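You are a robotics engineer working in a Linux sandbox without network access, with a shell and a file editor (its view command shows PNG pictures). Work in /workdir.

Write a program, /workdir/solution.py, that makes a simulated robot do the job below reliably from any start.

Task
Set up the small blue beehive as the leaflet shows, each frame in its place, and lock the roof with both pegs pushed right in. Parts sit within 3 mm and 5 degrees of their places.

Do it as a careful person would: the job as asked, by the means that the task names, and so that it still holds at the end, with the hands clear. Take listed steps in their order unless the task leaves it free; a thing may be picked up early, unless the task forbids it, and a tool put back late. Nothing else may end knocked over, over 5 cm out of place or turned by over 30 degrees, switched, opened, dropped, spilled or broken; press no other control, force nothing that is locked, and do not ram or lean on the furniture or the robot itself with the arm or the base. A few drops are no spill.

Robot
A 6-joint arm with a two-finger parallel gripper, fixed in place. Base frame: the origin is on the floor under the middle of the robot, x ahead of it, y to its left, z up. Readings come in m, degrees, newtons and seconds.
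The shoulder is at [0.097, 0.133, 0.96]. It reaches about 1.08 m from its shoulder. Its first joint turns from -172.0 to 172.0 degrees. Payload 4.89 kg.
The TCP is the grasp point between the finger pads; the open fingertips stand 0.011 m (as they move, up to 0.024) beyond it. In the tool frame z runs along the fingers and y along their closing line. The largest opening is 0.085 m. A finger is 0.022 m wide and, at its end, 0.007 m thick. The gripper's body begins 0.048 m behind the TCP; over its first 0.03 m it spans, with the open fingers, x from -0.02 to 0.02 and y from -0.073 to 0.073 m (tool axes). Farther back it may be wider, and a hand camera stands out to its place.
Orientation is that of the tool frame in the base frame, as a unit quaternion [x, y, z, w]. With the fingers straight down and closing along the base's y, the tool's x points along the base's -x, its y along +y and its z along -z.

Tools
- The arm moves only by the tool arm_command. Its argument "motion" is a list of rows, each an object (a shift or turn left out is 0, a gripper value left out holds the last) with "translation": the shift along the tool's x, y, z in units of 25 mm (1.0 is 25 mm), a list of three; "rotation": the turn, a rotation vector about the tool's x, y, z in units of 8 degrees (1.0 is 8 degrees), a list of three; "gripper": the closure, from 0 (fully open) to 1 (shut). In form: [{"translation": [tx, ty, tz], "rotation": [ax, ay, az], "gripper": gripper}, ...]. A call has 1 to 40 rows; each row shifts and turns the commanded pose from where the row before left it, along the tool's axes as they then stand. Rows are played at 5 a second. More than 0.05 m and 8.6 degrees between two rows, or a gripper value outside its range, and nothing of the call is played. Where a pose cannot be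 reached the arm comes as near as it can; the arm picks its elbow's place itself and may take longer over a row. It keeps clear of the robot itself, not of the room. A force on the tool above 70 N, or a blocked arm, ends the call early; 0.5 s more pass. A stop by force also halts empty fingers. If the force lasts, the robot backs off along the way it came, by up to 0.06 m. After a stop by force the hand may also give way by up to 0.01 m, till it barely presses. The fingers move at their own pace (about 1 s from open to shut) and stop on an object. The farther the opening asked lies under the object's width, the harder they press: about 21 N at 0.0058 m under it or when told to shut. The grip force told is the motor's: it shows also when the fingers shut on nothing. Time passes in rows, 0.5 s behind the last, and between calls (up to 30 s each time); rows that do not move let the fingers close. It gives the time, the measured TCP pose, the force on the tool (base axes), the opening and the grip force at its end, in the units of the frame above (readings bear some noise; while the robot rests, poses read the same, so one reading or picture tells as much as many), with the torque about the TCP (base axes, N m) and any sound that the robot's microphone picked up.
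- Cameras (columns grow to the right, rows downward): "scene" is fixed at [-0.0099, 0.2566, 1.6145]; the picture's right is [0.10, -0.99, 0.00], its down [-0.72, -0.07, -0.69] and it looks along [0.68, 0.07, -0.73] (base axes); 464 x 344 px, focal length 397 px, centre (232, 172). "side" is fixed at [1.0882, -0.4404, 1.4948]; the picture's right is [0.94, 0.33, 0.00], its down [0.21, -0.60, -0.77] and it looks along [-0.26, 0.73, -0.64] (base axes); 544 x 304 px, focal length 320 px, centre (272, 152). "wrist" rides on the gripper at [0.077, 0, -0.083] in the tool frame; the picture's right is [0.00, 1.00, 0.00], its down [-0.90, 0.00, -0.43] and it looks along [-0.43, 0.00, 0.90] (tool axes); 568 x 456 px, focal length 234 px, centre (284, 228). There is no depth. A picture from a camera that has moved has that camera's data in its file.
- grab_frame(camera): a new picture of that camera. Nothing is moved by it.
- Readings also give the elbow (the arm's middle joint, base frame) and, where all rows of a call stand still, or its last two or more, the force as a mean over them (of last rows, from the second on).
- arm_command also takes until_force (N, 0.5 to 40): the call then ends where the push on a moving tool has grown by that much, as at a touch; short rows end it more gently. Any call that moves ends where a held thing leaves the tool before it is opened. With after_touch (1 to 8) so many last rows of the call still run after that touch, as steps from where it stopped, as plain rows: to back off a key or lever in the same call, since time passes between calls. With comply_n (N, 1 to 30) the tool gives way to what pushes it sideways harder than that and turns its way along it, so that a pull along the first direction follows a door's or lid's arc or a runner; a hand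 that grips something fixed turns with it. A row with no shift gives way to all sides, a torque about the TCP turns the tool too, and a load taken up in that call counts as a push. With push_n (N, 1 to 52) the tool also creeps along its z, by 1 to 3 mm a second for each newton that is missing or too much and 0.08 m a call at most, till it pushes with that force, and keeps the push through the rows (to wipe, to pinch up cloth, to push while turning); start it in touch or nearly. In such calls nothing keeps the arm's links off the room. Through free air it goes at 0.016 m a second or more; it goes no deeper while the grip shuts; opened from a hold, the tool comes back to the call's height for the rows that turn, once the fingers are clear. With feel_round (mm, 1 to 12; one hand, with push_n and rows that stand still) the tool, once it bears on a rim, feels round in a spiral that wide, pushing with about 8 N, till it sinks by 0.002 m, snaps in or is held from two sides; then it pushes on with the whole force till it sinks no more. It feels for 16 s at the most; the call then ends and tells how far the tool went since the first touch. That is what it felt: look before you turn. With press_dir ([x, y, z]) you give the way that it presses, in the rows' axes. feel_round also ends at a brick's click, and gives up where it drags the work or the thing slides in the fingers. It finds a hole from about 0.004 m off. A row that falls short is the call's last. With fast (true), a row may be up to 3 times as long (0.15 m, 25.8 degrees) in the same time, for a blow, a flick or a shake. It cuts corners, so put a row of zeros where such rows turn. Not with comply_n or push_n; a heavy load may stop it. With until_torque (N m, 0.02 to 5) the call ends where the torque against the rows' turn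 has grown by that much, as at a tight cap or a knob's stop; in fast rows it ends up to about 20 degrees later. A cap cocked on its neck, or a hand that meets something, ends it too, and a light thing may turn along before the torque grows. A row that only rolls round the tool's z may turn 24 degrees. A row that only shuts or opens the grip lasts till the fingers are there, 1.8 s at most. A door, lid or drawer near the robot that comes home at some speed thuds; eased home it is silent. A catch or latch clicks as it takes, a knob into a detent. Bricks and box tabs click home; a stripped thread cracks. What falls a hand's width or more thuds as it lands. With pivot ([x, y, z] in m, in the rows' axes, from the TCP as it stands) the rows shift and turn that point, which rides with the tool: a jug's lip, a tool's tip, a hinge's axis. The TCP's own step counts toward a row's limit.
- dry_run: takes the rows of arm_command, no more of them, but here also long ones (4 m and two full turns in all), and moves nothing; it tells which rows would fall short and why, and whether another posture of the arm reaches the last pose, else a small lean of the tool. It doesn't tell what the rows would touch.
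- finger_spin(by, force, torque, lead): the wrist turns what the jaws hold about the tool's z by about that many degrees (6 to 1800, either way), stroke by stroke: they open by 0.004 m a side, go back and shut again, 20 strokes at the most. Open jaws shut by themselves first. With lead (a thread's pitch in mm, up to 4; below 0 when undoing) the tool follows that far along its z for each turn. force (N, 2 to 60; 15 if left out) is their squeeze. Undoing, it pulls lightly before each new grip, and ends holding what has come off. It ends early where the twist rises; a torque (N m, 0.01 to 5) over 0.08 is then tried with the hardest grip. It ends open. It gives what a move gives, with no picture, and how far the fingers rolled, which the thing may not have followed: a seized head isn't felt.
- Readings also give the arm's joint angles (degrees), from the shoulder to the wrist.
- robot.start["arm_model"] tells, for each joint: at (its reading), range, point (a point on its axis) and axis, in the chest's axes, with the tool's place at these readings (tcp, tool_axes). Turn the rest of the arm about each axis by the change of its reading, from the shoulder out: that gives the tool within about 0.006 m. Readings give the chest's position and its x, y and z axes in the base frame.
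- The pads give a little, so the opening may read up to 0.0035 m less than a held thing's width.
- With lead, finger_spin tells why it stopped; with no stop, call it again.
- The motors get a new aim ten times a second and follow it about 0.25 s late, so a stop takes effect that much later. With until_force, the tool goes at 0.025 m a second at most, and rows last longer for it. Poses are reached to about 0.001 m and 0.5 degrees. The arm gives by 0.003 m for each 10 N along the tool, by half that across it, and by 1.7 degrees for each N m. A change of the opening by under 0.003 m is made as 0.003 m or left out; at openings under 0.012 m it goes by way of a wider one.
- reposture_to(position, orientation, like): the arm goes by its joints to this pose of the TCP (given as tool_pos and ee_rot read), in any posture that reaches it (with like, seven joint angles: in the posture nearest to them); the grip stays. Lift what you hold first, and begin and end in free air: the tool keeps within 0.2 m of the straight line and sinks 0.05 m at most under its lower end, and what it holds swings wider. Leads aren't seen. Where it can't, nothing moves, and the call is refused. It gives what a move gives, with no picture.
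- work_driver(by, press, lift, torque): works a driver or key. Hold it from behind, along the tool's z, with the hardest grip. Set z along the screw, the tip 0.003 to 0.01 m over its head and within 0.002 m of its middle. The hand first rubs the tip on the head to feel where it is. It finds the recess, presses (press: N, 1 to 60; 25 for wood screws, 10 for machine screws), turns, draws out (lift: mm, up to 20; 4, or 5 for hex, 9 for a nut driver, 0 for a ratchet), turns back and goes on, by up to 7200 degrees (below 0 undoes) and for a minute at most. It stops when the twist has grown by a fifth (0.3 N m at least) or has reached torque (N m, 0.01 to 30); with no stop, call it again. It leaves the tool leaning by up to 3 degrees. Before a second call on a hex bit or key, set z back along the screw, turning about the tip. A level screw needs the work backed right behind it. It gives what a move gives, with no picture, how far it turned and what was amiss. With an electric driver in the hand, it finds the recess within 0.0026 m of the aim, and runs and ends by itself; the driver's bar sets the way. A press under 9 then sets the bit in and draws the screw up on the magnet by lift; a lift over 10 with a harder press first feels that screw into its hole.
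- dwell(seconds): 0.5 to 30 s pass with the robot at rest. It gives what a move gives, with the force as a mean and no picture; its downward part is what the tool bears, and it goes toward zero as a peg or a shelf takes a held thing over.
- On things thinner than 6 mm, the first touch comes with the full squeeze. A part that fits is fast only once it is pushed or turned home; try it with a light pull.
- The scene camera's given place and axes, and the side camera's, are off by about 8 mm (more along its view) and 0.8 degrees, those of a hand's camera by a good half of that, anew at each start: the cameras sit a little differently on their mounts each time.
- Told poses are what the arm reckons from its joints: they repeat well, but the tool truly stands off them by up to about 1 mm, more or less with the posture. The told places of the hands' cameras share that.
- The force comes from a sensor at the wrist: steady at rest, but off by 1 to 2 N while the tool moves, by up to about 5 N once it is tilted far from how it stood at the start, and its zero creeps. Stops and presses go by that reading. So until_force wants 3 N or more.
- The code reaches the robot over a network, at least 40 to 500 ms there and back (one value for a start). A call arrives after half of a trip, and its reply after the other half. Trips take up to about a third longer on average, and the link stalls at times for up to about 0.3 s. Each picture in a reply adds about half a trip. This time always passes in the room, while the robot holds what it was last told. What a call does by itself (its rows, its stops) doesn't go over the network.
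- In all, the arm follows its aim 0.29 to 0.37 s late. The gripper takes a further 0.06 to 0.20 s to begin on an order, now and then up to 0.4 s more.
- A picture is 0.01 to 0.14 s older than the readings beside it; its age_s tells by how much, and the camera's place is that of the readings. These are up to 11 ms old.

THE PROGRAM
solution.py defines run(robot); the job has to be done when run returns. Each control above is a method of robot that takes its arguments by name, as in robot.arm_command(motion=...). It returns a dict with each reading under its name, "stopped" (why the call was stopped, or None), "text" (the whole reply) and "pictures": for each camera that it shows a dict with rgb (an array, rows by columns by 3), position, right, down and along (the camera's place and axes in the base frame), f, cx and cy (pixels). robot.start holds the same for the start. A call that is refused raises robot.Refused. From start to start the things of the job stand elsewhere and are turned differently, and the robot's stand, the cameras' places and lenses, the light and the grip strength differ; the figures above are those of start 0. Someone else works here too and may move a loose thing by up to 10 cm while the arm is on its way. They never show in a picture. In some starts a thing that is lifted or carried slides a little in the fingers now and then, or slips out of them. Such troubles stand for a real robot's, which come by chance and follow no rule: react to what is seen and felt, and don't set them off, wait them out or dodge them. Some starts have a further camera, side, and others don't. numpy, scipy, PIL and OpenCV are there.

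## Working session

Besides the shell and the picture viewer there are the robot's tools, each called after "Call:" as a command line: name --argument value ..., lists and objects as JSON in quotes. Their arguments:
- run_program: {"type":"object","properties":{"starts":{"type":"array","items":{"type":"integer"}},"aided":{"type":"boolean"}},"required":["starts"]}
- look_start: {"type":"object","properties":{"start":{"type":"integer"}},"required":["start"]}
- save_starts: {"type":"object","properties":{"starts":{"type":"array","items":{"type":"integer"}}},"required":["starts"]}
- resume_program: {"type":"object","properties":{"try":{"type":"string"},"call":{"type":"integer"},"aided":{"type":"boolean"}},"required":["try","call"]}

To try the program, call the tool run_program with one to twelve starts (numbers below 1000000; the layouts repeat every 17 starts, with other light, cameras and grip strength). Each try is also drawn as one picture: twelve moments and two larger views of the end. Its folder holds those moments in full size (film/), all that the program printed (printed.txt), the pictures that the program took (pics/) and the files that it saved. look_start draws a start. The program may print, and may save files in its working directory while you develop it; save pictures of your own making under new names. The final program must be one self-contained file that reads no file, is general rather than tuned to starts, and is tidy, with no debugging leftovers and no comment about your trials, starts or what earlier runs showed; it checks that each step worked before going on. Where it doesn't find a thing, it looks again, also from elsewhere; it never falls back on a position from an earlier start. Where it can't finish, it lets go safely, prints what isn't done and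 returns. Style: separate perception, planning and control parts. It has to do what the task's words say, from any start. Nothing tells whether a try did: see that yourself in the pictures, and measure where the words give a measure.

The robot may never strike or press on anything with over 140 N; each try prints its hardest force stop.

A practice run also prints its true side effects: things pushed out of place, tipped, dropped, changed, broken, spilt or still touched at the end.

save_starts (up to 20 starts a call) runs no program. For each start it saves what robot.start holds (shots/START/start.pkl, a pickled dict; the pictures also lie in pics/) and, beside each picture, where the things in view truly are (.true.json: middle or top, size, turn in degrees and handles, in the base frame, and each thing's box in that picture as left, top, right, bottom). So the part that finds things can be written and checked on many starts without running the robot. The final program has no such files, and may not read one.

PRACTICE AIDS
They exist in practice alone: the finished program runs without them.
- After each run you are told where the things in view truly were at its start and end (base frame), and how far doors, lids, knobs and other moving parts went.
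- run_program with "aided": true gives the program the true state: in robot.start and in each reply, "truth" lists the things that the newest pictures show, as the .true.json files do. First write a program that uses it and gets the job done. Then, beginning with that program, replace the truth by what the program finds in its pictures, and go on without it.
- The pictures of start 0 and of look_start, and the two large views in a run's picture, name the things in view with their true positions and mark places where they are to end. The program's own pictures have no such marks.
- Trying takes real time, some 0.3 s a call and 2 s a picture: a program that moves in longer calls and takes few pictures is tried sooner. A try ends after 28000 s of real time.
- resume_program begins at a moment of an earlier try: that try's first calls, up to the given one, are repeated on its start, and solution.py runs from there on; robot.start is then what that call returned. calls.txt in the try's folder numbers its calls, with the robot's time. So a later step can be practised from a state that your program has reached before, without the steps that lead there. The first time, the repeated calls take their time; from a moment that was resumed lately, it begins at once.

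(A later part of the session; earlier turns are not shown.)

```bash
cd /workdir && cat src/d_detect.py && cat src/b_shapes.py
```

```text
# ======================================================================================
# Perception: finding parts
# ======================================================================================

def ramp(values, low, high):
    return np.clip((values - low) / (high - low), 0, 1)


class Colours:
    """How much each pixel of a picture looks like each of the kit's colours, from 0 to 1."""

    def __init__(self, rgb, valid):
        red, green, blue = np.moveaxis(rgb.astype(np.float32), -1, 0)
        total = red + green + blue + 30
        self.valid = valid
        self.redder, self.yellower = 100 * (red - green) / total, 100 * (green - blue) / total
        self.light = total / (np.percentile(total[valid], 65) if valid.any() else 1.0)

    def like(self, colour):
        redder, yellower, light = self.redder, self.yellower, self.light
        return self.valid * {
            "blue": lambda: ramp(redder + yellower, 0, -5),
            "red": lambda: ramp(redder - yellower, 10, 18) * ramp(redder, 20, 27),
            "green": lambda: ramp(redder, 0, -5) * ramp(yellower, 3, 8),
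            "yellow": lambda: ramp(yellower - redder, 1, 6) * ramp(yellower, 11, 15) * ramp(redder, -2, 3),
            "pink": lambda: ramp(redder, 4, 8) * ramp(yellower, 4, 1.5) * ramp(light, 0.5, 0.8),
            "grey": lambda: ramp(np.hypot(redder, yellower), 7, 4) * ramp(light, 0.4, 0.6),
            "wood": lambda: ramp(redder, 2, 5) * ramp(redder, 24, 18) * ramp(yellower, 3, 6) * ramp(light, 0.6, 0.85),
            "brown": lambda: ramp(redder, 2, 6) * ramp(redder, 28, 22) * ramp(light, 0.95, 0.7),
            "dark": lambda: ramp(light, 0.8, 0.5)}[colour]()


class Chart:
    """A level rectangle of the room, drawn from the views as seen from straight above."""

    def __init__(self, views, frame, size, cell):
        self.frame, self.cell = frame, cell
        self.counts = np.rint(np.asarray(size) / cell).astype(int)
        xs, ys = (cell * (np.arange(count) - count / 2) for count in self.counts)
        points = apply(frame, np.dstack([*np.meshgrid(xs, ys), np.zeros(self.counts[::-1])]))
        self.cover = np.zeros(self.counts[::-1], np.float32)
        rgb = np.zeros((*self.cover.shape, 3), np.float32)
        field = np.zeros(self.cover.shape, np.complex64)
        for view in views:
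            pixels = view.project(points)[0].astype(np.float32)
            steep = (view.eye[2] - frame[2, 3]) / np.linalg.norm(points - view.eye, axis=2)
            weight = (cv2.remap(view.open_sight, pixels, None, cv2.INTER_NEAREST) * np.maximum(steep, 0) ** 3
                      * (steep > 0.45)).astype(np.float32)
            if weight.any():
                left, top, width, height = cv2.boundingRect((weight > 0).astype(np.uint8))
                part = np.s_[top:top + height, left:left + width]
                signal, seen = (cv2.remap(image, pixels[part], None, cv2.INTER_LINEAR, borderMode=cv2.BORDER_REPLICATE)
                                for image in (view.signal, view.rgb))
                field[part] += weight[part] * edge_field(signal)
                rgb[part] += weight[part][..., None] * seen
                self.cover += weight
        self.colours = Colours(rgb / np.maximum(self.cover, 1e-3)[..., None], self.cover > 0)
        self.layers = edge_layers(field / np.maximum(self.cover, 1e-3), 1)

    def total(self, images, offsets):
        """The mean of the images, each moved back by its offset in the chart's plane."""
        cells = np.rint(offsets[:, :2] / self.cell).astype(int)
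        rows, columns = self.cover.shape
        total = np.zeros((rows, columns), np.uint16)
        for image, (x, y) in zip(images, cells):
            if abs(x) < columns and abs(y) < rows:
                total[max(-y, 0):rows - max(y, 0), max(-x, 0):columns - max(x, 0)] += \
                    image[max(y, 0):rows + min(y, 0), max(x, 0):columns + min(x, 0)]
        return total * np.float32(1 / 255 / len(cells))

    def matches(self, face, count):
        """The best places for a part's top face in the chart, each as a score and a pose of the part."""
        likeness = {colour: (255 * self.colours.like(colour)).astype(np.uint8) for colour in face.colours}
        step = min(12.0, np.degrees(2.5 * self.cell / face.radius))
        yaws = np.linspace(0, face.period, int(face.period / step) + 1, endpoint=False)
        best, best_yaw = np.zeros_like(self.cover), np.zeros_like(self.cover)
        for yaw in yaws:
            turned = turn(Z, yaw)
            score = np.sqrt(np.multiply(*(
                self.total([self.layers[k] for k in layer_of(apply(turned, normals))], apply(turned, points))
                for points, normals in face.sides)))
            for colour, points in face.colours.items():
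                score *= 0.15 + 0.85 * self.total([likeness[colour]] * len(points), apply(turned, points))
            best_yaw[score > best] = yaw
            np.maximum(best, score, out=best)
        found = []
        for _ in range(count):
            row, column = np.unravel_index(best.argmax(), best.shape)
            place = self.cell * (np.array([column, row]) - self.counts / 2)
            found.append((float(best[row, column]),
                          self.frame @ flat_pose(*place, 0, best_yaw[row, column]) @ face.to_part))
            cv2.circle(best, (int(column), int(row)), int(14 * MM / self.cell), 0, -1)
        return found


class Face:
    """The top face by which a resting part is found: points on its outline, and points that have known colours.

    `rest` is the part's pose over the ground, `centre` the middle of the face (mm, in the part's frame), and the
    outline repeats after a turn by `period`. Edges along and across count apart, so that stripes do not match.
    """

    def __init__(self, shape, rest, centre, period, tags=None, **colours):
        middle = apply(rest, MM * np.array(centre, float))
        self.shape, self.height, self.period = shape, middle[2], period
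        self.to_part = pose(-middle) @ rest
        self.colours = {colour: MM * np.array([(x, y, 0) for x, y in spots]) for colour, spots in colours.items()}
        points = apply(self.to_part, shape.points)
        normals = np.cross(shape.tangents @ rest[:3, :3].T, Z)
        on_face = ((np.abs(points[:, 2]) < 4 * MM) & (np.linalg.norm(normals, axis=1) > 0.95)
                   & (shape.kinds == Shape.CONVEX) & np.isin(shape.point_tags, tags or shape.tags))
        self.radius = np.linalg.norm(points[on_face], axis=1).max()
        self.sides = []
        for across in (False, True):
            chosen = np.flatnonzero(on_face & ((np.abs(normals[:, 0]) > np.abs(normals[:, 1])) == across))
            chosen = chosen[np.linspace(0, len(chosen) - 1, min(len(chosen), 20)).astype(int)]
            self.sides.append((points[chosen] * (1, 1, 0), normals[chosen]))


def resting(shape, rotation):
    """The pose of a part that lies on the ground, turned this way."""
    return shift(z=-apply(rotation, shape.corners)[:, 2].min()) @ rotation


def lattice(xs, ys):
    return list(itertools.product(xs, ys))


HIVE, BOARD, RACK, HOLDER = hive_shape(), board_shape(), rack_shape(), holder_shape()
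SHAPES = {"roof": roof_shape(), "crown board": crown_shape(), "feeder": frame_shape("feeder"),
          "honey frame": frame_shape("honey"), "wax frame": frame_shape("wax"), "gate": gate_shape(),
          "queen cage": cage_shape(), "cork": cork_shape(), "peg": peg_shape()}
COUNTS = dict.fromkeys(SHAPES, 1) | {"honey frame": 2, "wax frame": 2, "peg": 2}


def top_faces(kind):
    """The faces that a part of this kind shows from above as it stands or lies."""
    shape, upright, racked = SHAPES[kind], np.eye(4), shift(z=97 * MM)
    face = functools.partial(Face, shape)
    if kind == "roof":
        return [face(upright, (0, 0, 118), 180, ["handle"], brown=lattice((-40, -20, 0, 20, 40), (0,)),
                     grey=lattice((-60, 0, 60), (-35, 35)))]
    if kind == "crown board":
        return [face(upright, (0, 0, 11), 360, dark=[(-18, -9), (-18, 9), (69, 0), (75, 0)])]
    if kind == "feeder":
        return [face(racked, (0, 0, 0), 180, green=lattice((-9, 9), (-50, 0, 50)))]
    if kind == "honey frame":
        return [face(racked, (0, 0, 0), 180, red=lattice((-3, 3), (-28, 0, 28)))]
    if kind == "wax frame":
        return [face(racked, (0, 0, 0), 180, wood=lattice((-4, 4), (-52, -25, 0, 25, 52)))]
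    if kind == "gate":
        return [Face(shape.only("plate"), upright, (0, 0, 52), 180, yellow=lattice((-18, -6, 6, 18), (0,)))]
    if kind == "queen cage":
        return [face(upright, (0, 0, 54), 180, pink=lattice((-4, 4), (-12, 0, 12))),
                face(resting(shape, turn(Y, 86)), (-5, 0, 27), 180, pink=lattice((-23, 0, 23), (-12, 12)))]
    if kind == "cork":
        return [face(upright, (0, 0, 23), 1, ["head"], wood=lattice((-6, 6), (-6, 6)))]
    return [face(shift(z=8 * MM), (0, -12, 8), 180, ["head"], brown=lattice((-4, 4), (-8, 0, 8)))]


FACES = {kind: top_faces(kind) for kind in SHAPES}


def nearest_views(views, point, count):
    """The views that show a point best."""
    showing = [view for view in views if view.sees(point[None])[0]]
    return sorted(showing, key=lambda view: np.linalg.norm(view.eye - point))[:count]


def overlaps(shape, at, bodies):
    """Whether a part at this pose would stand inside one of the bodies."""
    points = apply(at, shape.surface)
    inside = np.zeros(len(points), bool)
    for solids, place in bodies:
        local = apply(inverse(place), points)
        for solid in solids:
            inside |= solid.distance(local) < -1.5 * MM
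    return inside.mean() > 0.03 or any(solids is shape.solids and np.linalg.norm(
        apply(place, shape.middle) - apply(at, shape.middle)) < 12 * MM for solids, place in bodies)


def borne(point, bodies):
    """Whether something lies right under a point."""
    return any(solid.distance(apply(inverse(at), [point - 3 * MM * Z]))[0] < 0
               for solids, at in bodies for solid in solids)


def find(kind, views, area, size, levels, bodies, count):
    """Poses of up to `count` parts of a kind that rest on one of the levels of an area, clear of the known bodies."""
    shape, matches = SHAPES[kind], []
    for face, level in itertools.product(FACES[kind], levels):
        chart = Chart(views, area @ shift(z=level + face.height), size, 1.5 * MM)
        for score, at in chart.matches(face, count + 4):
            top = at @ inverse(face.to_part)
            if score > 0.3 and borne(top[:3, 3] - face.height * Z, bodies) and not overlaps(shape, at, bodies):
                matches.append((score, top, face))
    fits = []
    for score, top, face in sorted(matches, key=lambda match: -match[0])[:count + 3]:
        near = nearest_views(views, top[:3, 3], 4)
        for angle in (0, 180)[:2 if face.period == 180 else 1] if near else ():
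            found = settle(face.shape, near, top @ turn(Z, angle) @ face.to_part, 3, 6, bodies=bodies, tries=1)
            if found.good(0.55, 50):
                fits.append((score + found.support * found.count / (found.count + 30), found.at))
    poses = []
    for _, at in sorted(fits, key=lambda pair: -pair[0]):
        if len(poses) < count and not overlaps(shape, at, [(shape.solids, other) for other in poses]):
            poses.append(at)
    return poses


# ======================================================================================
# Perception: the hive, and the hand camera's true place
# ======================================================================================

HIVE_BOX, HIVE_FRONT = HIVE.only("rim", "inside", "corner"), HIVE.only("guide", "hole")
RIM = Face(HIVE, np.eye(4), (0, 0, 116), 180, ["rim", "inside"],
           blue=lattice((-96, 96), (-50, 0, 50)) + lattice((-60, 0, 60), (-64, 64)))
LEVEL = freedom(30, (0.02, 0.02, 10))


def spot_hive(view, ceiling):
    """Rough poses of the hive in a picture of the room, best first: blue patches whose top fits the rim."""
    mask = (Colours(cv2.blur(view.rgb, (3, 3)), view.open_sight > 0).like("blue") > 0.8).astype(np.uint8)
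    mask = cv2.morphologyEx(mask, cv2.MORPH_CLOSE, np.ones((5, 5), np.uint8))
    _, _, stats, middles = cv2.connectedComponentsWithStats(mask)
    areas = stats[:, cv2.CC_STAT_AREA]
    found = []
    for patch in 1 + np.argsort(-areas[1:])[:6]:
        matches = []
        for height in np.arange(ceiling - 0.4, ceiling, 0.025):
            point = view.on_level(middles[patch], height)
            size = np.sqrt(areas[patch]) * np.linalg.norm(point - view.eye) / view.focal
            if 0.08 < size < 0.3 and np.hypot(*point[:2]) < 1.15:
                matches += Chart([view], pose(point), (0.42, 0.42), 3 * MM).matches(RIM, 1)
        found += sorted(matches, key=lambda match: -match[0])[:1]
    return [at for score, at in sorted(found, key=lambda match: -match[0]) if score > 0.27]


def sight_hive(view, rough):
    """The pose of the hive's box from one view from above, turned as the rough pose is."""
    matches = []
    for rise in span(0.09, 0.01):
        matches += Chart([view], rough @ shift(z=RIM.height + rise), (0.44, 0.38), 2 * MM).matches(RIM, 1)
    fits = [fit(HIVE_BOX, [view], at @ turn(Z, 0 if at[:3, 0] @ rough[:3, 0] > 0 else 180), LEVEL, (6, 5, 4, 3, 2, 1.5))
            for _, at in sorted(matches, key=lambda match: -match[0])[:3]]
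    return max(fits, key=lambda found: found.support)


def face_entrance(views, at):
    """The hive's pose or its half turn, whichever has the entrance where the views show it."""
    return max((at, at @ turn(Z, 180)), key=lambda turned: check(HIVE_FRONT, views, turned).evidence)


def calibrate(views, at):
    """Finds the hive's pose and the hand camera's true place together, from views taken all round the hive."""
    marks = MM * rectangle(102, 67, 116)
    search = offset_grid(span(12, 1.5), span(12, 1.5), span(12, 3), span(1, 1))
    state, sightings = np.zeros(12), []

    def misses(values):
        apart = [apply(told @ twist(values[:6]) @ seen, marks) - apply(at @ twist(values[6:]), marks)
                 for told, seen in sightings]
        return np.concatenate([np.ravel(apart) / MM, values / np.concatenate([MOUNT_FREEDOM, LEVEL])])

    for view in views:
        view.camera, expected = view.told @ twist(state[:6]), at @ twist(state[6:])
        best = search[edge_scores(HIVE_BOX, [view], expected, search, 1).argmax()]
        found = fit(HIVE_BOX, [view], expected @ best, freedom(5, 1), (4, 3, 2, 1.5, 1.5))
        if found.good(0.6):
            sightings.append((view.told, inverse(view.camera) @ found.at))
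            state = least_squares(misses, state, loss="soft_l1", x_scale=0.01).x
    found, mount = fit(HIVE_BOX, views, at @ twist(state[6:]), LEVEL, (3, 3, 2), mount=twist(state[:6]))
    return fit(HIVE, views, face_entrance(views, found.at), LEVEL, (2, 1.5, 1.5), mount=mount)


# ======================================================================================
# Perception: what stands where
# ======================================================================================

STEADY = freedom((1.2, 1.2, 0.35), (0.05, 0.05, 1.2))
SEATED = freedom(0.6, 0.6)
RESTING = freedom((30, 30, 0.8), (0.1, 0.1, 20))
TILTED = freedom((30, 30, 6), (5, 5, 20))
FIRM = freedom((0.25, 0.15, 0.25), (0.1, 0.25, 0.15))
SAGGED = freedom((0.4, 0.2, 4), (0.3, 4, 0.4))
SLID = freedom((3, 0.4, 6), (1.5, 8, 2))
TABLE_TOP = -12 * MM
TABLE = [box((-900, 900), (-500, 900), (-100, -12))]
LEAFLET = [box((-900, 900), (255, 900), (-12, 275))]
ROOF_FRONT = SHAPES["roof"].only("front")


class Thing:
    """A part of the kit, or a stand. While it sits in another thing or in the hand, it moves with that."""

    def __init__(self, kind, shape, at):
        self.kind, self.shape = kind, shape
        self.base, self.local = None, at

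    @property
    def at(self):
        return self.local if self.base is None else self.base.at @ self.local

    @at.setter
    def at(self, at):
        self.local = at if self.base is None else inverse(self.base.at) @ at

    @property
    def middle(self):
        return apply(self.at, self.shape.middle)

    def attach(self, base):
        at, self.base = self.at, base
        self.at = at


def apart(shape, one, other):
    """How far a part moves at most between two poses."""
    return np.linalg.norm(apply(one, shape.corners) - apply(other, shape.corners), axis=1).max()


def levelled(at):
    return flat_pose(*at[:3, 3], yaw_of(at))


class Scene:
    """What is known to stand on the table. `bench` is the frame of the hive as it was first found."""

    def __init__(self, hive):
        self.hive = Thing("hive", HIVE, hive)
        self.bench = hive
        self.things = [self.hive]

    def bodies(self, *without):
        return [(TABLE, self.bench), (LEAFLET, self.bench)] + [
            (thing.shape.solids, thing.at) for thing in self.things if thing not in without]

    def occluders(self, *without):
        return self.bodies(*without)[2:]

    def blanket(self, height):
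        """A body that covers the whole table up to a height, for ways that must clear things not yet seen."""
        return [box((-900, 900), (-500, 900), (-100, height / MM))], self.bench

    def parts(self, kind):
        return [thing for thing in self.things if thing.kind == kind]

    def missing(self):
        return [kind for kind, count in COUNTS.items() if len(self.parts(kind)) < count]

    def add_board(self, views):
        found = settle(BOARD, views, self.bench @ shift(y=-55 * MM), 40, 4, bodies=self.occluders())
        self.things.append(Thing("board", BOARD, found.at))

    def add_parts(self, views, middle, size):
        """Looks for every missing part in an area of the table, and for the stands that new parts stand in."""
        area = self.bench @ shift(*apply(inverse(self.bench), middle)[:2])
        for kind in self.missing():
            for at in find(kind, views, area, size, (0.0, TABLE_TOP), self.bodies()[:1] + self.occluders(),
                           COUNTS[kind] - len(self.parts(kind))):
                self.things.append(Thing(kind, SHAPES[kind], at))
        for frame in self.parts("feeder")[:0 if self.parts("rack") else 1]:
            self.add_stand("rack", RACK, views, [frame.at @ shift(x * MM, 0, -97 * MM) for x in span(92, 46)])
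        for gate in self.parts("gate")[:0 if self.parts("holder") else 1]:
            self.add_stand("holder", HOLDER, views, [gate.at, gate.at @ turn(Z, 180)])

    def add_stand(self, kind, shape, views, guesses):
        near = nearest_views(views, guesses[0][:3, 3] + 0.05 * Z, 4) or views
        found = max((settle(shape, near, at, 4, 2, bodies=self.occluders(), tries=1) for at in guesses),
                    key=lambda found: found.support)
        self.things.append(Thing(kind, shape, found.at))

    def gone(self, thing, view):
        """Whether the view shows clearly that a thing is no longer where it was."""
        found = fit(thing.shape, [view], thing.at, STEADY, (4, 3, 2), self.occluders(thing))
        return (found.count >= max(50, len(thing.shape.points) / 6) and found.support < 0.3
                and unit(view.eye - thing.middle)[2] > 0.6)

    def track(self, thing, views):
        """Fits a resting thing near where it was last seen. Tells whether it is there; None if it is out of sight."""
        bodies = self.occluders(thing)
        at = levelled(thing.at) if thing is self.hive else thing.at
        found = fit(thing.shape, views, at, STEADY, bodies=bodies)
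        if found.count < 25:
            return None
        if found.support < 0.72:
            moved = settle(thing.shape, views, at, 8, 8, RESTING, bodies)
            found = moved if moved.good(found.support + 0.1, 40) else found
        if found.support < 0.65 and thing is not self.hive:
            tilted = fit(thing.shape, views, found.at, TILTED, (6, 5, 4, 3, 2, 1.5, 1.5), bodies)
            found = tilted if tilted.good(found.support + 0.15, 40) else found
        if found.good(0.5):
            thing.at = found.at
        return found.good(0.5)

    def track_placed(self, thing, views, guesses):
        """Fits a part that was let go, and may not have gone all the way in. Tells whether it was seen."""
        bodies = self.occluders(thing)
        found = fit(thing.shape, views, guesses[0], SEATED, bodies=bodies)
        if found.support < 0.9:
            other = max((fit(thing.shape, views, guess, TILTED, (8, 6, 5, 4, 3, 2, 1.5, 1.5), bodies)
                         for guess in guesses), key=lambda other: other.support)
            found = other if other.support > found.support + 0.12 else found
        if found.good(0.55):
            thing.at = found.at
        return found.good(0.55)

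    def track_held(self, thing, view, gripped):
        """Fits the part in the hand, given its pose there so far. Gives that pose, or a new one if it has slid."""
        side = view.tool[:3, 1]
        ahead = unit(np.cross(side, -Z))
        pads = pose(apply(view.tool, (0, 0, fingertip(view.opening) - 6 * MM)),
                    np.column_stack([ahead, side, np.cross(ahead, side)]))
        at, bodies = view.tool @ gripped, self.occluders(thing)
        firm = found = fit(thing.shape, [view], at, FIRM, bodies=bodies, frame=pads)
        if apart(thing.shape, at, firm.at) > 1.2 * MM:
            found = fit(thing.shape, [view], at, SAGGED, (6, 4, 3, 2, 1.5, 1.5), bodies, pads)
        if found.support < 0.75:
            grid = offset_grid(span(12, 1.5), zs=span(15, 1.5), turns=span(20, 2.5), axis=Y)
            for free, near in ((SAGGED, grid[grid[:, 0, 3] == 0]), (SLID, grid)):
                slid = best_fit(thing.shape, [view], at, pads, near, 2, free, bodies)
                found = slid if slid.good(found.support + 0.15) else found
        if not found.good(0.5):
            return gripped
        thing.at = found.at
        return gripped if found is firm else thing.local
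# ======================================================================================
# Shapes
# ======================================================================================

def rectangle(x, y, z, middle=0.0):
    return np.array([(middle - x, -y, z), (middle + x, -y, z), (middle + x, y, z), (middle - x, y, z)], float)


def hive_shape():
    """Origin under the middle of the rim; x to the right and y to the back, as seen from the entrance."""
    shape = Shape(3)
    for side in (-1, 1):
        shape.solids += [box((side * 90, side * 102), (-67, 67), (12, 116)),
                         box((-102, 102), (side * 61, side * 67), (12, 116)),
                         box((-102, 102), (side * 55, side * 67), (12, 98))]
        shape.edge((-102, side * 67, 116), (102, side * 67, 116), Z, side * Y, tag="rim")
        shape.edge((side * 102, -67, 116), (side * 102, 67, 116), Z, side * X, tag="rim")
        shape.edge((-90, side * 61, 116), (90, side * 61, 116), Z, -side * Y, tag="inside")
        shape.edge((side * 90, -61, 116), (side * 90, 61, 116), Z, -side * X, tag="inside")
        shape.edge((-82, side * 55, 98), (82, side * 55, 98), Z, -side * Y, tag="inside")
        for end in (-1, 1):
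            shape.edge((side * 102, end * 67, 12), (side * 102, end * 67, 116), side * X, end * Y, tag="corner")
            for x in (12, 24, 48, 60):
                shape.edge((side * x, end * 55, 98), (side * x, end * 55, 103), -end * Y, -end * Y, tag="inside")
        shape.edge((side * 33, -67, 12), (side * 102, -67, 12), -Y, Z, Shape.CONCAVE, "foot")
        shape.ring((side * 54, -67, 86), -Y, 4.5, tag="hole")
        shape.solids += [box((side * 25.3, side * 32), (-80, -67), (12, 40)),
                         box((side * 19, side * 32), (-80, -77), (12, 40))]
        shape.edge((side * 32, -80, 12), (side * 32, -80, 39.5), -Y, side * X, tag="guide")
        shape.edge((side * 19, -80, 12), (side * 19, -80, 39.5), -Y, -side * X, tag="guide")
        shape.edge((side * 32, -80, 40), (side * 32, -67, 40), Z, side * X, tag="guide")
        shape.edge((side * 19, -80, 12), (side * 32, -80, 12), -Y, Z, Shape.CONCAVE, "guide")
        shape.block(sorted((side * 102, side * 118)), (-50, 50), (56, 68), skip=("+-"[side > 0] + "x",), tag="wood")
    shape.block((-102, 102), (-100, 67), (0, 12), skip=("+y", "-z"), tag="wood")
    return shape.finish()


def frame_shape(kind):
    """Origin in the middle of the top; y along the top bar."""
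    shape = Shape(3)
    if kind == "feeder":
        shape.block((-11, 11), (-60, 60), (-12, 0), skip=("-z",), tag="bar")
        shape.block((-11, 11), (-48, 48), (-85, -12), skip=("+z",), tag="body")
        shape.outline(rectangle(8, 45, -1), Z, "mark")
    else:
        shape.block((-11, 11), (-60, 60), (-12, 0), tag="bar")
        shape.block((-9, 9), (-48, 48), (-85, -12), skip=("+z",), tag="body")
    if kind == "honey":
        shape.outline(rectangle(7, 35, 0), Z, "mark")
    return shape.finish()


def rack_shape():
    """The rack that the frames come in. Origin under its middle; x along the row of frames."""
    shape = Shape(4)
    for side in (-1, 1):
        shape.block((-115, 115), sorted((side * 55, side * 67)), (0, 85), skip=("-z",))
        shape.solids.append(box((-75, 75), (side * 55, side * 67), (85, 90)))
    return shape.finish()


def board_shape():
    """The board that the kit is laid out on. Origin in the middle of its top."""
    shape = Shape(8)
    shape.block((-420, 420), (-165, 165), (-12, 0), skip=("-z",))
    return shape.finish()


def gate_shape():
    shape = Shape(2)
    shape.block((-24, 24), (-4, 4), (0, 52), tag="plate")
    for side, x in itertools.product((-1, 1), (-11, 0, 11)):
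        shape.outline(np.array([(x + dx, 4 * side, z) for dx, z in ((-3, 2), (3, 2), (3, 10), (-3, 10))]), side * Y)
    return shape.finish()


def holder_shape():
    """The stand that the gate comes in, in the gate's frame. It also has a socket for the queen cage."""
    shape = Shape(3)
    shape.block((-29, 71), (-26, 26), (0, 22), skip=("-z", "+x"))
    shape.block((71, 106), (-26, 26), (0, 40), skip=("-z",))
    shape.outline(rectangle(6, 16.2, 40, 89), Z, "socket")
    return shape.finish()


def crown_shape():
    shape = Shape(2.5)
    shape.block((-102, 102), (-67, 67), (5, 11), skip=("-z",), tag="board")
    shape.outline(rectangle(6, 16, 11, -18), Z, "slot")
    shape.ring((72, 0, 11), Z, 10.5, tag="hole")
    shape.rod((23, 0, 17.5), (23, 0, 28.5), 10, (9.7, 9.7), "knob")
    shape.solids += [box((17, 29), (-6, 6), (11, 18)), box((-89, 89), (-60, 60), (0, 5))]
    return shape.finish()


def cork_shape():
    shape = Shape(2)
    shape.rod((0, 0, 9), (0, 0, 23), 14, (13.8, 13), "head")
    shape.rod((0, 0, 0), (0, 0, 9), 9.3, (8.5, None), "stub")
    return shape.finish()


def cage_shape():
    shape = Shape(2)
    shape.block((-8, 8), (-18, 18), (40, 54), tag="head", inset=0.8)
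    shape.block((-5, 5), (-15, 15), (0, 40), skip=("+z",), tag="body")
    return shape.finish()


def peg_shape():
    """Origin on the axis, where the pin leaves the head; y along the pin."""
    shape = Shape(1.5)
    shape.block((-8, 8), (-24, 0), (-8, 8), tag="head", inset=1.5)
    shape.rod((0, 0, 0), (0, 18, 0), 3.7, (None, None), "pin")
    shape.ring((0, 21, 0), Y, 2, True, "pin")
    shape.solids.append(box((-2, 2), (18, 21), (-2, 2)))
    return shape.finish()


def roof_shape():
    shape = Shape(4)
    shape.block((-110, 110), (-75, 75), (0, 78), skip=("+z",), tag="wall")
    shape.solids.append(Solid(MM * np.array([(x, y, z) for x in (-114, 114)
                                             for y, z in ((-81, 78), (81, 78), (0, 100))])))
    for side in (-1, 1):
        slope = (0, side * 22, 81)
        shape.edge((-114, side * 81, 78), (114, side * 81, 78), slope, -Z, tag="top")
        for end in (-1, 1):
            shape.edge((end * 114, side * 81, 78), (end * 114, 0, 100), slope, end * X, tag="top")
        shape.ring((side * 54, -75, 11), -Y, 4.5, tag="front")
    shape.ring((0, -75, 50), -Y, 18, tag="front")
    shape.block((-50, 50), (-8, 8), (98, 118), tag="handle", inset=1.5)
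    return shape.finish()


WIDEST = 0.085


def fingertip(opening):
    """How far the fingertips stand beyond the TCP."""
    return -0.0329 + np.sqrt(0.0571 ** 2 - (opening / 2 - 0.006) ** 2)


@functools.cache
def hand_solids(millimetres):
    """The gripper at an opening, in the tool frame: pad, bracket and two links for each finger, then the palm."""
    half, tip = millimetres / 2, fingertip(millimetres * MM) / MM
    solids = []
    for side in (-1, 1):
        for corners in (
                [(11, half, tip), (11, half + 7, tip), (11, half, tip - 38), (11, half + 7, tip - 38)],
                [(7.5, half + 7, tip - 5), (7.5, half + 14, tip - 7), (7.5, half + 7, tip - 45), (7.5, half + 15, tip - 45)],
                [(20, half + 2, tip - 46), (20, half + 7, tip - 41), (20, half + 14, tip - 45), (20, 5, -80), (20, 20, -84)],
                [(14, half + 7, tip - 45), (14, half + 25, tip - 44), (14, half + 31, tip - 52), (14, 20, -88),
                 (14, 56 + 0.4 * half, -88)]):
            solids.append(Solid(MM * np.array([(sign * x, side * y, z) for x, y, z in corners for sign in (-1, 1)])))
    return solids + [box((-30, 30), (-22, 22), (-90, -62))]
```

```bash
cd /workdir && cat src/f_clearance.py && cat dbg.py && cat lg.sh && cat t2.py && cat build.py
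```

```text
# ======================================================================================
# Planning: clearance and routes
# ======================================================================================

LINK_RADIUS = 52 * MM
NEAREST_WRIST = 0.29
TRAVEL_MARGIN = 12 * MM


@functools.cache
def hand_points(millimetres):
    """Points on the hand's surface at an opening (tool frame), and the room that each one needs round it."""
    solids = hand_solids(millimetres)
    groups = [(solid.surface(4 * MM), 0.0) for solid in solids[0:2] + solids[4:6]]
    groups += [(solid.surface(8 * MM), 1.5 * MM) for solid in solids[2:4] + solids[6:]]
    groups += [(MM * np.array([(0, 0, z) for z in range(-100, -190, -20)]), 43 * MM),
               (box((60, 92), (-46, 46), (-112, -76)).surface(12 * MM), 5 * MM),
               (box((30, 60), (-15, 15), (-125, -95)).surface(12 * MM), 5 * MM)]
    return (np.vstack([points for points, _ in groups]),
            np.concatenate([np.full(len(points), room) for points, room in groups]))


def clearance(points, room, bodies, enough=30 * MM):
    """The least free distance between points, each with room round it, and bodies; at most `enough`."""
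    room = np.broadcast_to(room, len(points))
    least = enough
    for solids, at in bodies:
        local = apply(inverse(at), points)
        low, high = (local - room[:, None]).min(0) - least, (local + room[:, None]).max(0) + least
        for solid in solids:
            if (solid.high > low).all() and (solid.low < high).all():
                least = min(least, (solid.distance(local) - room).min())
    return least


class Load:
    """What the hand is like on a way: its opening, and the shape that it holds with its pose in the tool frame."""

    def __init__(self, opening, shape=None, hold=None):
        self.points, self.room = hand_points(int(np.clip(round(opening / MM), 0, 85)))
        if shape is not None:
            self.points = np.vstack([self.points, apply(hold, shape.surface)])
            self.room = np.concatenate([self.room, np.zeros(len(shape.surface))])


class Leg:
    """A stretch of a route: the tool's pose as a function of the share of the way."""

    def __init__(self, along):
        self.along = along
        poses = [along(share) for share in np.linspace(0, 1, 7)]
        self.length, self.angle = 6 * np.max([gap(a, b) for a, b in zip(poses, poses[1:])], axis=0)

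    def poses(self, step, turn_step):
        count = int(max(self.length / step, self.angle / turn_step)) + 1
        return [self.along(share) for share in np.linspace(0, 1, count + 1)]


def line(start, end):
    return Leg(lambda share: blend(start, end, share))


class Planner:
    """Tells where the arm can go without touching anything, and by which way."""

    def __init__(self, start):
        self.arm = Kinematics(start)
        self.bracket = inverse(tool_pose(start)) @ camera_pose(start["pictures"]["wrist"])

    def links(self, tool):
        """Points along the arm, or None where the pose is out of easy reach or the arm would meet itself."""
        solved = self.arm.solve(tool)
        if solved is None:
            return None
        (swing, _, bend, pitch, yaw, roll), links = solved
        fine = (abs(swing) < 165 and 14 < bend < 152 and 10 < pitch < 215 and 25 < yaw < 155 and abs(roll) < 172
                and np.hypot(*(links[1] - self.arm.foot)[:2]) > NEAREST_WRIST)
        return links if fine else None

    def free(self, tool, load, bodies):
        """The free distance round the arm, the hand and its load; far below zero where it is out of reach."""
        links = self.links(tool)
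        if links is None:
            return -1.0
        return clearance(np.vstack([apply(tool, load.points), links]),
                         np.concatenate([load.room, np.full(len(links), LINK_RADIUS)]), bodies)

    def passes(self, leg, load, bodies, margin, step=15 * MM):
        poses = leg.poses(step, 6.0)
        return (all(self.links(tool) is not None for tool in poses[1:])
                and all(self.free(tool, load, bodies) >= margin for tool in poses[1:]))

    def raised(self, tool, height, inward):
        out = tool.copy()
        out[2, 3] = max(tool[2, 3], height)
        out[:2, 3] -= inward * unit((tool[:3, 3] - self.arm.foot)[:2])
        return out

    def ways_up(self, tool, height, load, bodies):
        """A free way from a pose up to a height, as its corners: straight up, or partly inwards if reach is short."""
        margin = min(TRAVEL_MARGIN / 2, self.free(tool, load, bodies) - 0.7 * MM)
        for inward, share in ((0, 0), (0.04, 0.5), (0.04, 0), (0.09, 0.5), (0.09, 0), (0.15, 0)):
            corners = [tool, self.raised(tool, tool[2, 3] + share * (height - tool[2, 3]), 0),
                       self.raised(tool, height, inward)]
            corners = [tool] + [b for a, b in zip(corners, corners[1:]) if gap(a, b)[0] > 0.1 * MM]
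            if all(self.passes(line(a, b), load, bodies, margin) for a, b in zip(corners, corners[1:])):
                return corners
        return None

    def route(self, start, end, load, bodies, beneath=()):
        """Legs that lead from one pose to another over the bodies, and on the way across over those beneath; or None."""
        ends = min(self.free(start, load, bodies), self.free(end, load, bodies))
        if self.links(end) is None:
            return None
        distance, angle = gap(start, end)
        if distance < 0.06 and angle < 20 and self.passes(line(start, end), load, bodies,
                                                          min(TRAVEL_MARGIN, ends - 0.7 * MM), 5 * MM):
            return [line(start, end)]
        for height in min(start[2, 3], end[2, 3]) + 0.03 * np.arange(13):
            up, down = self.ways_up(start, height, load, bodies), self.ways_up(end, height, load, bodies)
            if up is None or down is None:
                continue
            across = Leg(functools.partial(self.arm.swing, up[-1], down[-1]))
            if self.passes(across, load, [*bodies, *beneath], TRAVEL_MARGIN):
                down = down[::-1]
                return [*map(line, up, up[1:]), across, *map(line, down, down[1:])]
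        return None

    def viewpoints(self, point, distance, heading, lean):
        """Reachable tool poses whose camera has the point well in view, those nearest to the wish first."""
        choices = sorted(itertools.product(range(-180, 180, 15), (-20, -10, 0, 10, 20, 30, 40, 50)),
                         key=lambda choice: abs(choice[0]) / 45 + abs(choice[1]) / 15)
        sight = self.bracket[:3, :3] @ unit((0, -0.12, 1))
        for more_heading, more_lean in choices:
            if -30 <= lean + more_lean <= 45:
                tool = hand_pose(point, heading + more_heading, lean + more_lean)
                tool = tool @ pose(-self.bracket[:3, 3] - distance * sight)
                if self.links(tool) is not None:
                    yield tool


# ---- development wrapper (not part of the final program)
import pickle, time, traceback
LOG=[]; VIEWS=[]; TRUTH={}
def log(*a): LOG.append(' '.join(str(x) for x in a))
def s6(t):
    d=untwist(t); return '['+' '.join('%.1f'%x for x in np.r_[d[:3]*1000,np.degrees(d[3:])])+']'
class Spy:
    def __init__(self,robot): self.r=robot; self.start=robot.start; self.n=0; self.clock=0; self.last=None
    def __getattr__(self,name):
        def call(**k):
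            r=getattr(self.r,name)(**k); self.n+=1; self.last=r; self.clock=r.get('clock',self.clock)
            if name=='arm_command' and (r.get('stopped') or 'sound' in r or 'heard' in r.get('text','')):
                log(f'   #{self.n} stopped={r.get("stopped")} F={np.round(r["force"],1)} M={np.round(r["moment"],2)} w={r["gripper_width"]}',{k:r[k] for k in r if 'sound' in k or 'heard' in k})
            return r
        return call
def wrap_method(cls,name,before=None,after=None):
    f=getattr(cls,name)
    def g(self,*a,**k):
        c=before(self,*a,**k) if before else None
        r=f(self,*a,**k)
        if after: after(self,c,r,*a,**k)
        return r
    setattr(cls,name,g)
LASTFIT=[]
_fit=fit
def fit(*a,**k):
    r=_fit(*a,**k)
    if isinstance(r,Fit): LASTFIT.append(r)
    return r
def fits_text():
    t=' '.join(f'{f.support:.2f}/{f.count}' for f in LASTFIT[:9]); LASTFIT.clear(); return t
def _look(self,c,v):
    v.number=len(VIEWS)
    things=[(t.kind,t.at) for t in JOB.scene.things] if JOB.scene else []
    VIEWS.append(dict(pic=self.robot.last['pictures']['wrist'],tool=v.tool,opening=v.opening,mount=self.mount,truth=self.robot.last.get('truth'),things=things,call=self.robot.n,tag=''))
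wrap_method(Arm,'look',after=_look)
def _pre(self,thing,*a,**k): LASTFIT.clear(); return thing.at
def _vn(v): return [x.number for x in v] if isinstance(v,list) else v.number
for _n in ('track','track_held','track_placed'):
    wrap_method(Scene,_n,_pre,lambda self,c,r,thing,v,*a,_n=_n: log(f'   {_n} {thing.kind} v{_vn(v)} {r if not isinstance(r,np.ndarray) else "firm" if r is a[0] else "SLID "+s6(inverse(a[0])@r)} d={s6(inverse(c)@thing.at)}',fits_text()))
wrap_method(Scene,'gone',_pre,lambda self,c,r,thing,v: log(f'   gone {thing.kind} v{v.number}',fits_text()) if r else None)
wrap_method(Scene,'add_parts',lambda self,*a: list(self.things),lambda self,c,r,*a: log('   found',[(t.kind,s6(inverse(self.bench)@t.at)) for t in self.things if t not in c],'missing',self.missing()))
wrap_method(Arm,'feel',after=lambda self,c,r,end,*a,**k: log(f'   #{self.robot.n} feel {r} left={s6(inverse(self.at)@end)} F={self.force.round(1)} M={self.moment.round(2)}'))
wrap_method(Arm,'follow',after=lambda self,c,r,legs,*a: log(f'   #{self.robot.n} follow {r} left={s6(inverse(self.at)@legs[-1].along(1))}') if not r or VERBOSE else None)
wrap_method(Arm,'trim',after=lambda self,c,r,end,axis: log(f'   #{self.robot.n} trim left={s6(inverse(self.at)@end)}'))
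wrap_method(Arm,'shut',after=lambda self,c,r: log(f'   #{self.robot.n} shut {self.opening*1000:.1f}'))
wrap_method(Job,'carry_out',before=lambda self,step: log(f'== {step.name} #{self.arm.robot.n} t={self.arm.robot.clock:.0f}'))
wrap_method(Handling,'plan',after=lambda self,c,r,part,step,scene: log('   plan',None if r[0] is None else f'{r[1].name} cost {r[0].cost:.1f} w{r[0].grip.width*1000:.0f} open{r[0].opening*1000:.0f} at {s6(inverse(scene.bench)@part.at)}'))
wrap_method(Job,'let_go',before=lambda self,step: self.held,after=lambda self,c,r,step: log(f'   let_go {r} off={s6(inverse(self.scene.parts(step.site)[0].at@step.place)@c.at)}'))
_print=print
def print(*a):
    log('!!',*a)
    if not str(a[0]).startswith('done'): _print(*a)
VERBOSE=False
def run(robot):
    global JOB
    JOB=Job(Spy(robot)); t=time.time()
    try: JOB.run()
    except Exception: print(traceback.format_exc()[-900:])
    _print('steps done',sum(s.part is not None for s in JOB.steps),'real %.0fs cpu %.0fs'%(time.time()-t,time.process_time()))
    open('log.txt','w').write('\n'.join(LOG)+'\n')
    pickle.dump(dict(views=VIEWS,hive=JOB.scene.bench,mount=JOB.arm.mount),open('views.pkl','wb'))
#!/bin/bash
# usage: lg.sh run from-pattern [n]
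sed -n "/$2/,\$p" runs/$1/log.txt | grep -v "follow True" | sed 's/the force on the tool changed by as much as was asked; the commanded pose now lies on the row.s line, as far along as the tool got//; s/-0\.0/0/g; s/ 0\.0/ 0/g;s/\[0\.0/[0/g' | cut -c1-${4:-200} | head -${3:-60}
from d0 import *
import sys
run,kind=sys.argv[1:3]; ks=range(int(sys.argv[3]),int(sys.argv[4])+1)
vs,hive=loadrun(run)
for k in ks:
    v=vs[k]; o=truth_of(v,kind,v.tool[:3,3])
    h=[at for n,at in v.things if n=='hive'][0]
    if o is None: print(k,'-'); continue
    c=apply(inverse(h),o['centre'])*1000
    print(k,'call',v.call,'truth in H',c.round(1),'yaw',round(wrap(o['yaw']-yaw_of(h))),'tilt',o['tilt'],'| tool',show6(inverse(h)@v.tool@inverse(hand_pose((0,0,0),90))).round(1),'w %.1f'%(v.opening*1000), '| in tool',(apply(inverse(v.tool),o['centre'])*1000).round(1))
import sys
from dev import source
s=source('abcdefghi')
if len(sys.argv)>1: s+=open('dbg.py').read()+''.join('\n'+x+'\n' for x in sys.argv[2:])
open('solution.py','w').write(s); compile(s,'solution.py','exec')
```

```bash
cd /workdir && ./lg.sh 014_start1 "== left peg" 70 170; echo ------; ./lg.sh 014_start5 "== left peg" 60 170 | grep -E "plan|!!|let_go|=="; echo -----;  ./lg.sh 014_start10 "== left peg" 200 170 | grep -E "plan|!!|let_go|=="; echo ----; ./lg.sh 014_start16 "== left peg" 200 170 | grep -E "plan|!!|let_go|=="; echo ----; ./lg.sh 014_start2 "== left peg" 200 170 | grep -E "plan|!!|let_go|=="
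```

```text
== left peg in #233 t=546
   plan staging cost 0 w16 open30 at [92.0 -155.7 7.5 0 0 131.2]
   track peg v[74] True d=[-0.3 -0.3 -0.1 0 0 0.3] 0.88/116
   #238 feel True left=[-1.5 0.5 0.8 -0.2 0.2 -0.4] F=[-0.3  0.1  1.2] M=[07 04  0.  ]
   track peg v[75] True d=[-0.1 0.1 -0.1 0 0 -0.8] 0.78/116
   #240 feel True left=[-0.2 -0.1 1.0 -0.2 0.2 -0.1] F=[0.2 0.3 1.1] M=[-0.1   02  0.  ]
   track peg v[76] True d=[0 -1.4 -1.2 0 0 1.3] 0.69/116 0.80/112 0.80/112 0.78/112
   #242 shut 15.9
   #243 feel True left=[0.3 0.4 -0.1 0 0 0] F=[-0.7  0.2  0.8] M=[07 -0.11 02]
   track_held peg v77 firm d=[0 0.3 -0.3 0.1 0 0] 0.79/70
   #247 feel True left=[0.2 -0.7 1.5 0 -0.2 -0.2] F=[-0.8  0.2  1.7] M=[06 -0.11  0.  ]
   track_placed peg v[78] True d=[-0.2 0.9 -0.4 -0.3 -0.4 -0.7] 0.83/112 0.93/110 0.94/111 0.84/112 0.84/112
   let_go False off=[-0.2 0 -1.2 6.7 -0.3 -0.7]
   plan staging cost 0.5 w16 open30 at [71.9 -164.7 6.1 5.0 -5.6 -90.6]
   track peg v[79] True d=[0.5 2.0 -0.3 0 0 0.2] 0.87/93
   #256 feel True left=[-0.7 1.4 -1.4 0.1 0 0.1] F=[-0.4  0.1  1.1] M=[08 09 02]
   track peg v[80] True d=[-0.3 0.6 0 0 -0.1 -0.7] 0.81/90
   #258 feel True left=[-1.4 0.8 -1.2 0 0 0] F=[-0.4  0.1  0.5] M=[09 09 03]
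   track peg v[81] True d=[0.1 -0.2 0 0 0 -0.3] 0.80/89
   #260 shut 15.9
   #261 feel True left=[-0.3 0.5 -0.2 0 0 0] F=[-0.6  0.2  0.5] M=[08 -0.1  05]
   track_held peg v82 SLID [0.2 -0.9 0.7 -9.8 0 -0.4] d=[0.2 -0.9 0.7 -9.8 0 -0.4] 0.54/56 0.88/52 0.88/52 0.90/58 0.83/59 0.83/59 0.88/52
   track_held peg v83 firm d=[0 0.1 0 0 0 0] 0.89/57
   #267 stopped=stopped in row 20:  F=[-0.3 -0.1  2. ] M=[03 -0.1  01] w=0.0159 {}
   #267 feel False left=[-0.8 0.1 3.3 -0.1 0 0.2] F=[-0.3 -0.1  2. ] M=[03 -0.1  01]
   track_placed peg v[84] True d=[-0.3 2.1 0.3 -0.3 0 0] 0.94/93
   let_go False off=[-0.3 1.0 -0.5 6.7 0 0]
   plan staging cost 0.5 w16 open30 at [68.9 -155.5 6.9 6.4 -2.7 -45.0]
   track peg v[85] True d=[0.1 0.3 -0.1 0 0 -0.2] 0.88/91
   #275 feel True left=[-0.4 0.7 0 -0.1 -0.2 0.2] F=[-0.6  0.5  0.6] M=[-0.12 08  01]
   track peg v[86] True d=[0.4 1.5 -1.0 0 0.2 1.9] 0.72/85 0.82/85 0.83/83 0.70/88
   #277 feel True left=[-0.9 0.7 0.2 -0.1 -0.2 0.3] F=[-0.9  0.4  0.3] M=[-0.12 -0.14 01]
   track peg v[87] True d=[-0.1 0.2 -0.1 0 0 -0.4] 0.82/83
   #279 shut 15.9
   #280 feel True left=[-0.1 0.2 0.2 0 0 0.5] F=[-0.5  0.6  0. ] M=[-0.13 -0.1  02]
   track_held peg v88 firm d=[0 -0.1 0 0 0 0] 0.77/52
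   #284 feel True left=[-0.7 0 0.8 0 -0.1 0.4] F=[-0.5  0.   0.8] M=[02 07  0.  ]
   track_placed peg v[89] True d=[-0.1 -0.9 -2.8 -6.1 -1.1 -0.9] 0.78/93 0.98/87 0.98/87 0.98/89 0.98/90
   let_go False off=[-0.1 -1.6 -3.9 0.9 -1.0 -0.9]
   plan staging cost 0.5 w16 open30 at [67.2 -157.4 3.4 0.4 -1.4 -45.9]
   track peg v[90] True d=[-0.1 0.2 -0.1 0 0 -0.1] 0.96/89
   #292 feel True left=[-0.7 1.0 0.5 0.1 -0.1 -0.1] F=[-0.3  0.   0.7] M=[05 05  02]
   track peg v[91] True d=[0.2 1.1 0 0 0 0] 0.80/83
   #294 feel True left=[-0.2 0.7 0.6 0.1 -0.1 -0.1] F=[-0.9  0.   0.6] M=[04 -0.13  02]
   track peg v[92] True d=[0.2 -0.2 0 0 0 0] 0.88/83
   #296 shut 15.9
   #297 feel True left=[-0.4 0.2 -0.1 0 0 0] F=[-0.1 -0.2  0.1] M=[02 03 01]
   track_held peg v93 firm d=[0.2 0 0 0 0 0] 0.76/54
   #301 feel True left=[-0.3 0.3 1.4 0 -0.3 -0.2] F=[-0.6 -0.1  0.7] M=[03 09  01]
   track_placed peg v[94] True d=[0 -4.3 2.6 -8.8 -1.5 -3.0] 0.59/91 0.73/93 0.62/104 0.88/102 0.58/98
   track_placed peg v[94] True d=[0 0 0 0 0 0] 0.59/91 0.73/93 0.62/104 0.88/102 0.58/98
   let_go False off=[0 -5.6 1.1 -1.8 -1.3 -3.1]
!! gave up: too many tries
!! not done: left peg in, right peg in
------
== left peg in #237 t=526
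   plan staging cost 3.3 w16 open22 at [91.7 -127.1 8.3 0 0 -93.4]
   let_go False off=[-0.4 -0.6 -1.4 6.8 -0.1 -0.3]
   plan staging cost 0.5 w16 open30 at [71.7 -165.0 5.8 5.3 -5.3 -90.2]
   let_go False off=[-0.4 2.8 -2.4 0.5 -1.4 -0.7]
   plan staging cost 0.5 w16 open30 at [70.4 -154.6 4.8 -0.1 -1.5 -45.6]
   let_go False off=[0.1 7.5 -16.8 4.6 -1.3 0.7]
   plan None
!! left peg in: the hand cannot get at the peg
!! gave up: too many tries
!! not done: left peg in, right peg in
-----
== left peg in #228 t=459
   plan left peg in cost 0.1 w16 open30 at [99.8 -148.9 7.6 0 0 -91.8]
   let_go True off=[0.5 -1.1 -1.0 6.8 0.1 0]
!! done: left peg in
== right peg in #245 t=495
   plan staging cost 0 w16 open30 at [173.1 -93.8 7.8 0 0 -170.4]
   let_go False off=[-1.1 -1.0 -0.9 6.7 -0.2 -0.2]
   plan staging cost 0.5 w16 open30 at [71.1 -164.0 6.1 5.2 -5.4 -90.1]
   let_go False off=[-1.3 3.8 -8.0 3.8 -3.1 -0.4]
   plan None
!! right peg in: the hand cannot get at the peg
   plan None
!! right peg in: the hand cannot get at the peg
!! gave up: too many tries
!! not done: right peg in
----
== left peg in #238 t=556
   plan staging cost 0 w16 open30 at [55.1 -158.2 7.9 0 0 -154.2]
   let_go False off=[-0.9 0 -1.3 6.8 -0.1 -0.1]
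   plan staging cost 0.5 w16 open30 at [72.1 -164.7 6.0 5.3 -5.4 -90.1]
   let_go False off=[-0.3 3.1 -9.4 5.6 0.1 -0.8]
   plan None
!! left peg in: the hand cannot get at the peg
   plan None
!! left peg in: the hand cannot get at the peg
!! gave up: too many tries
!! not done: left peg in, right peg in
----
== left peg in #249 t=521
   plan staging cost 0 w16 open30 at [85.9 -200.5 8.0 0 0 136.4]
   let_go False off=[-0.9 -1.4 -0.7 6.7 -0.2 -0.5]
   plan staging cost 0.5 w16 open30 at [70.5 -164.6 6.5 5.1 -5.4 -90.5]
   let_go False off=[-0.9 2.5 -7.5 4.2 0.8 -1.4]
   plan None
!! left peg in: the hand cannot get at the peg
   plan None
!! left peg in: the hand cannot get at the peg
!! gave up: too many tries
!! not done: left peg in, right peg in
```

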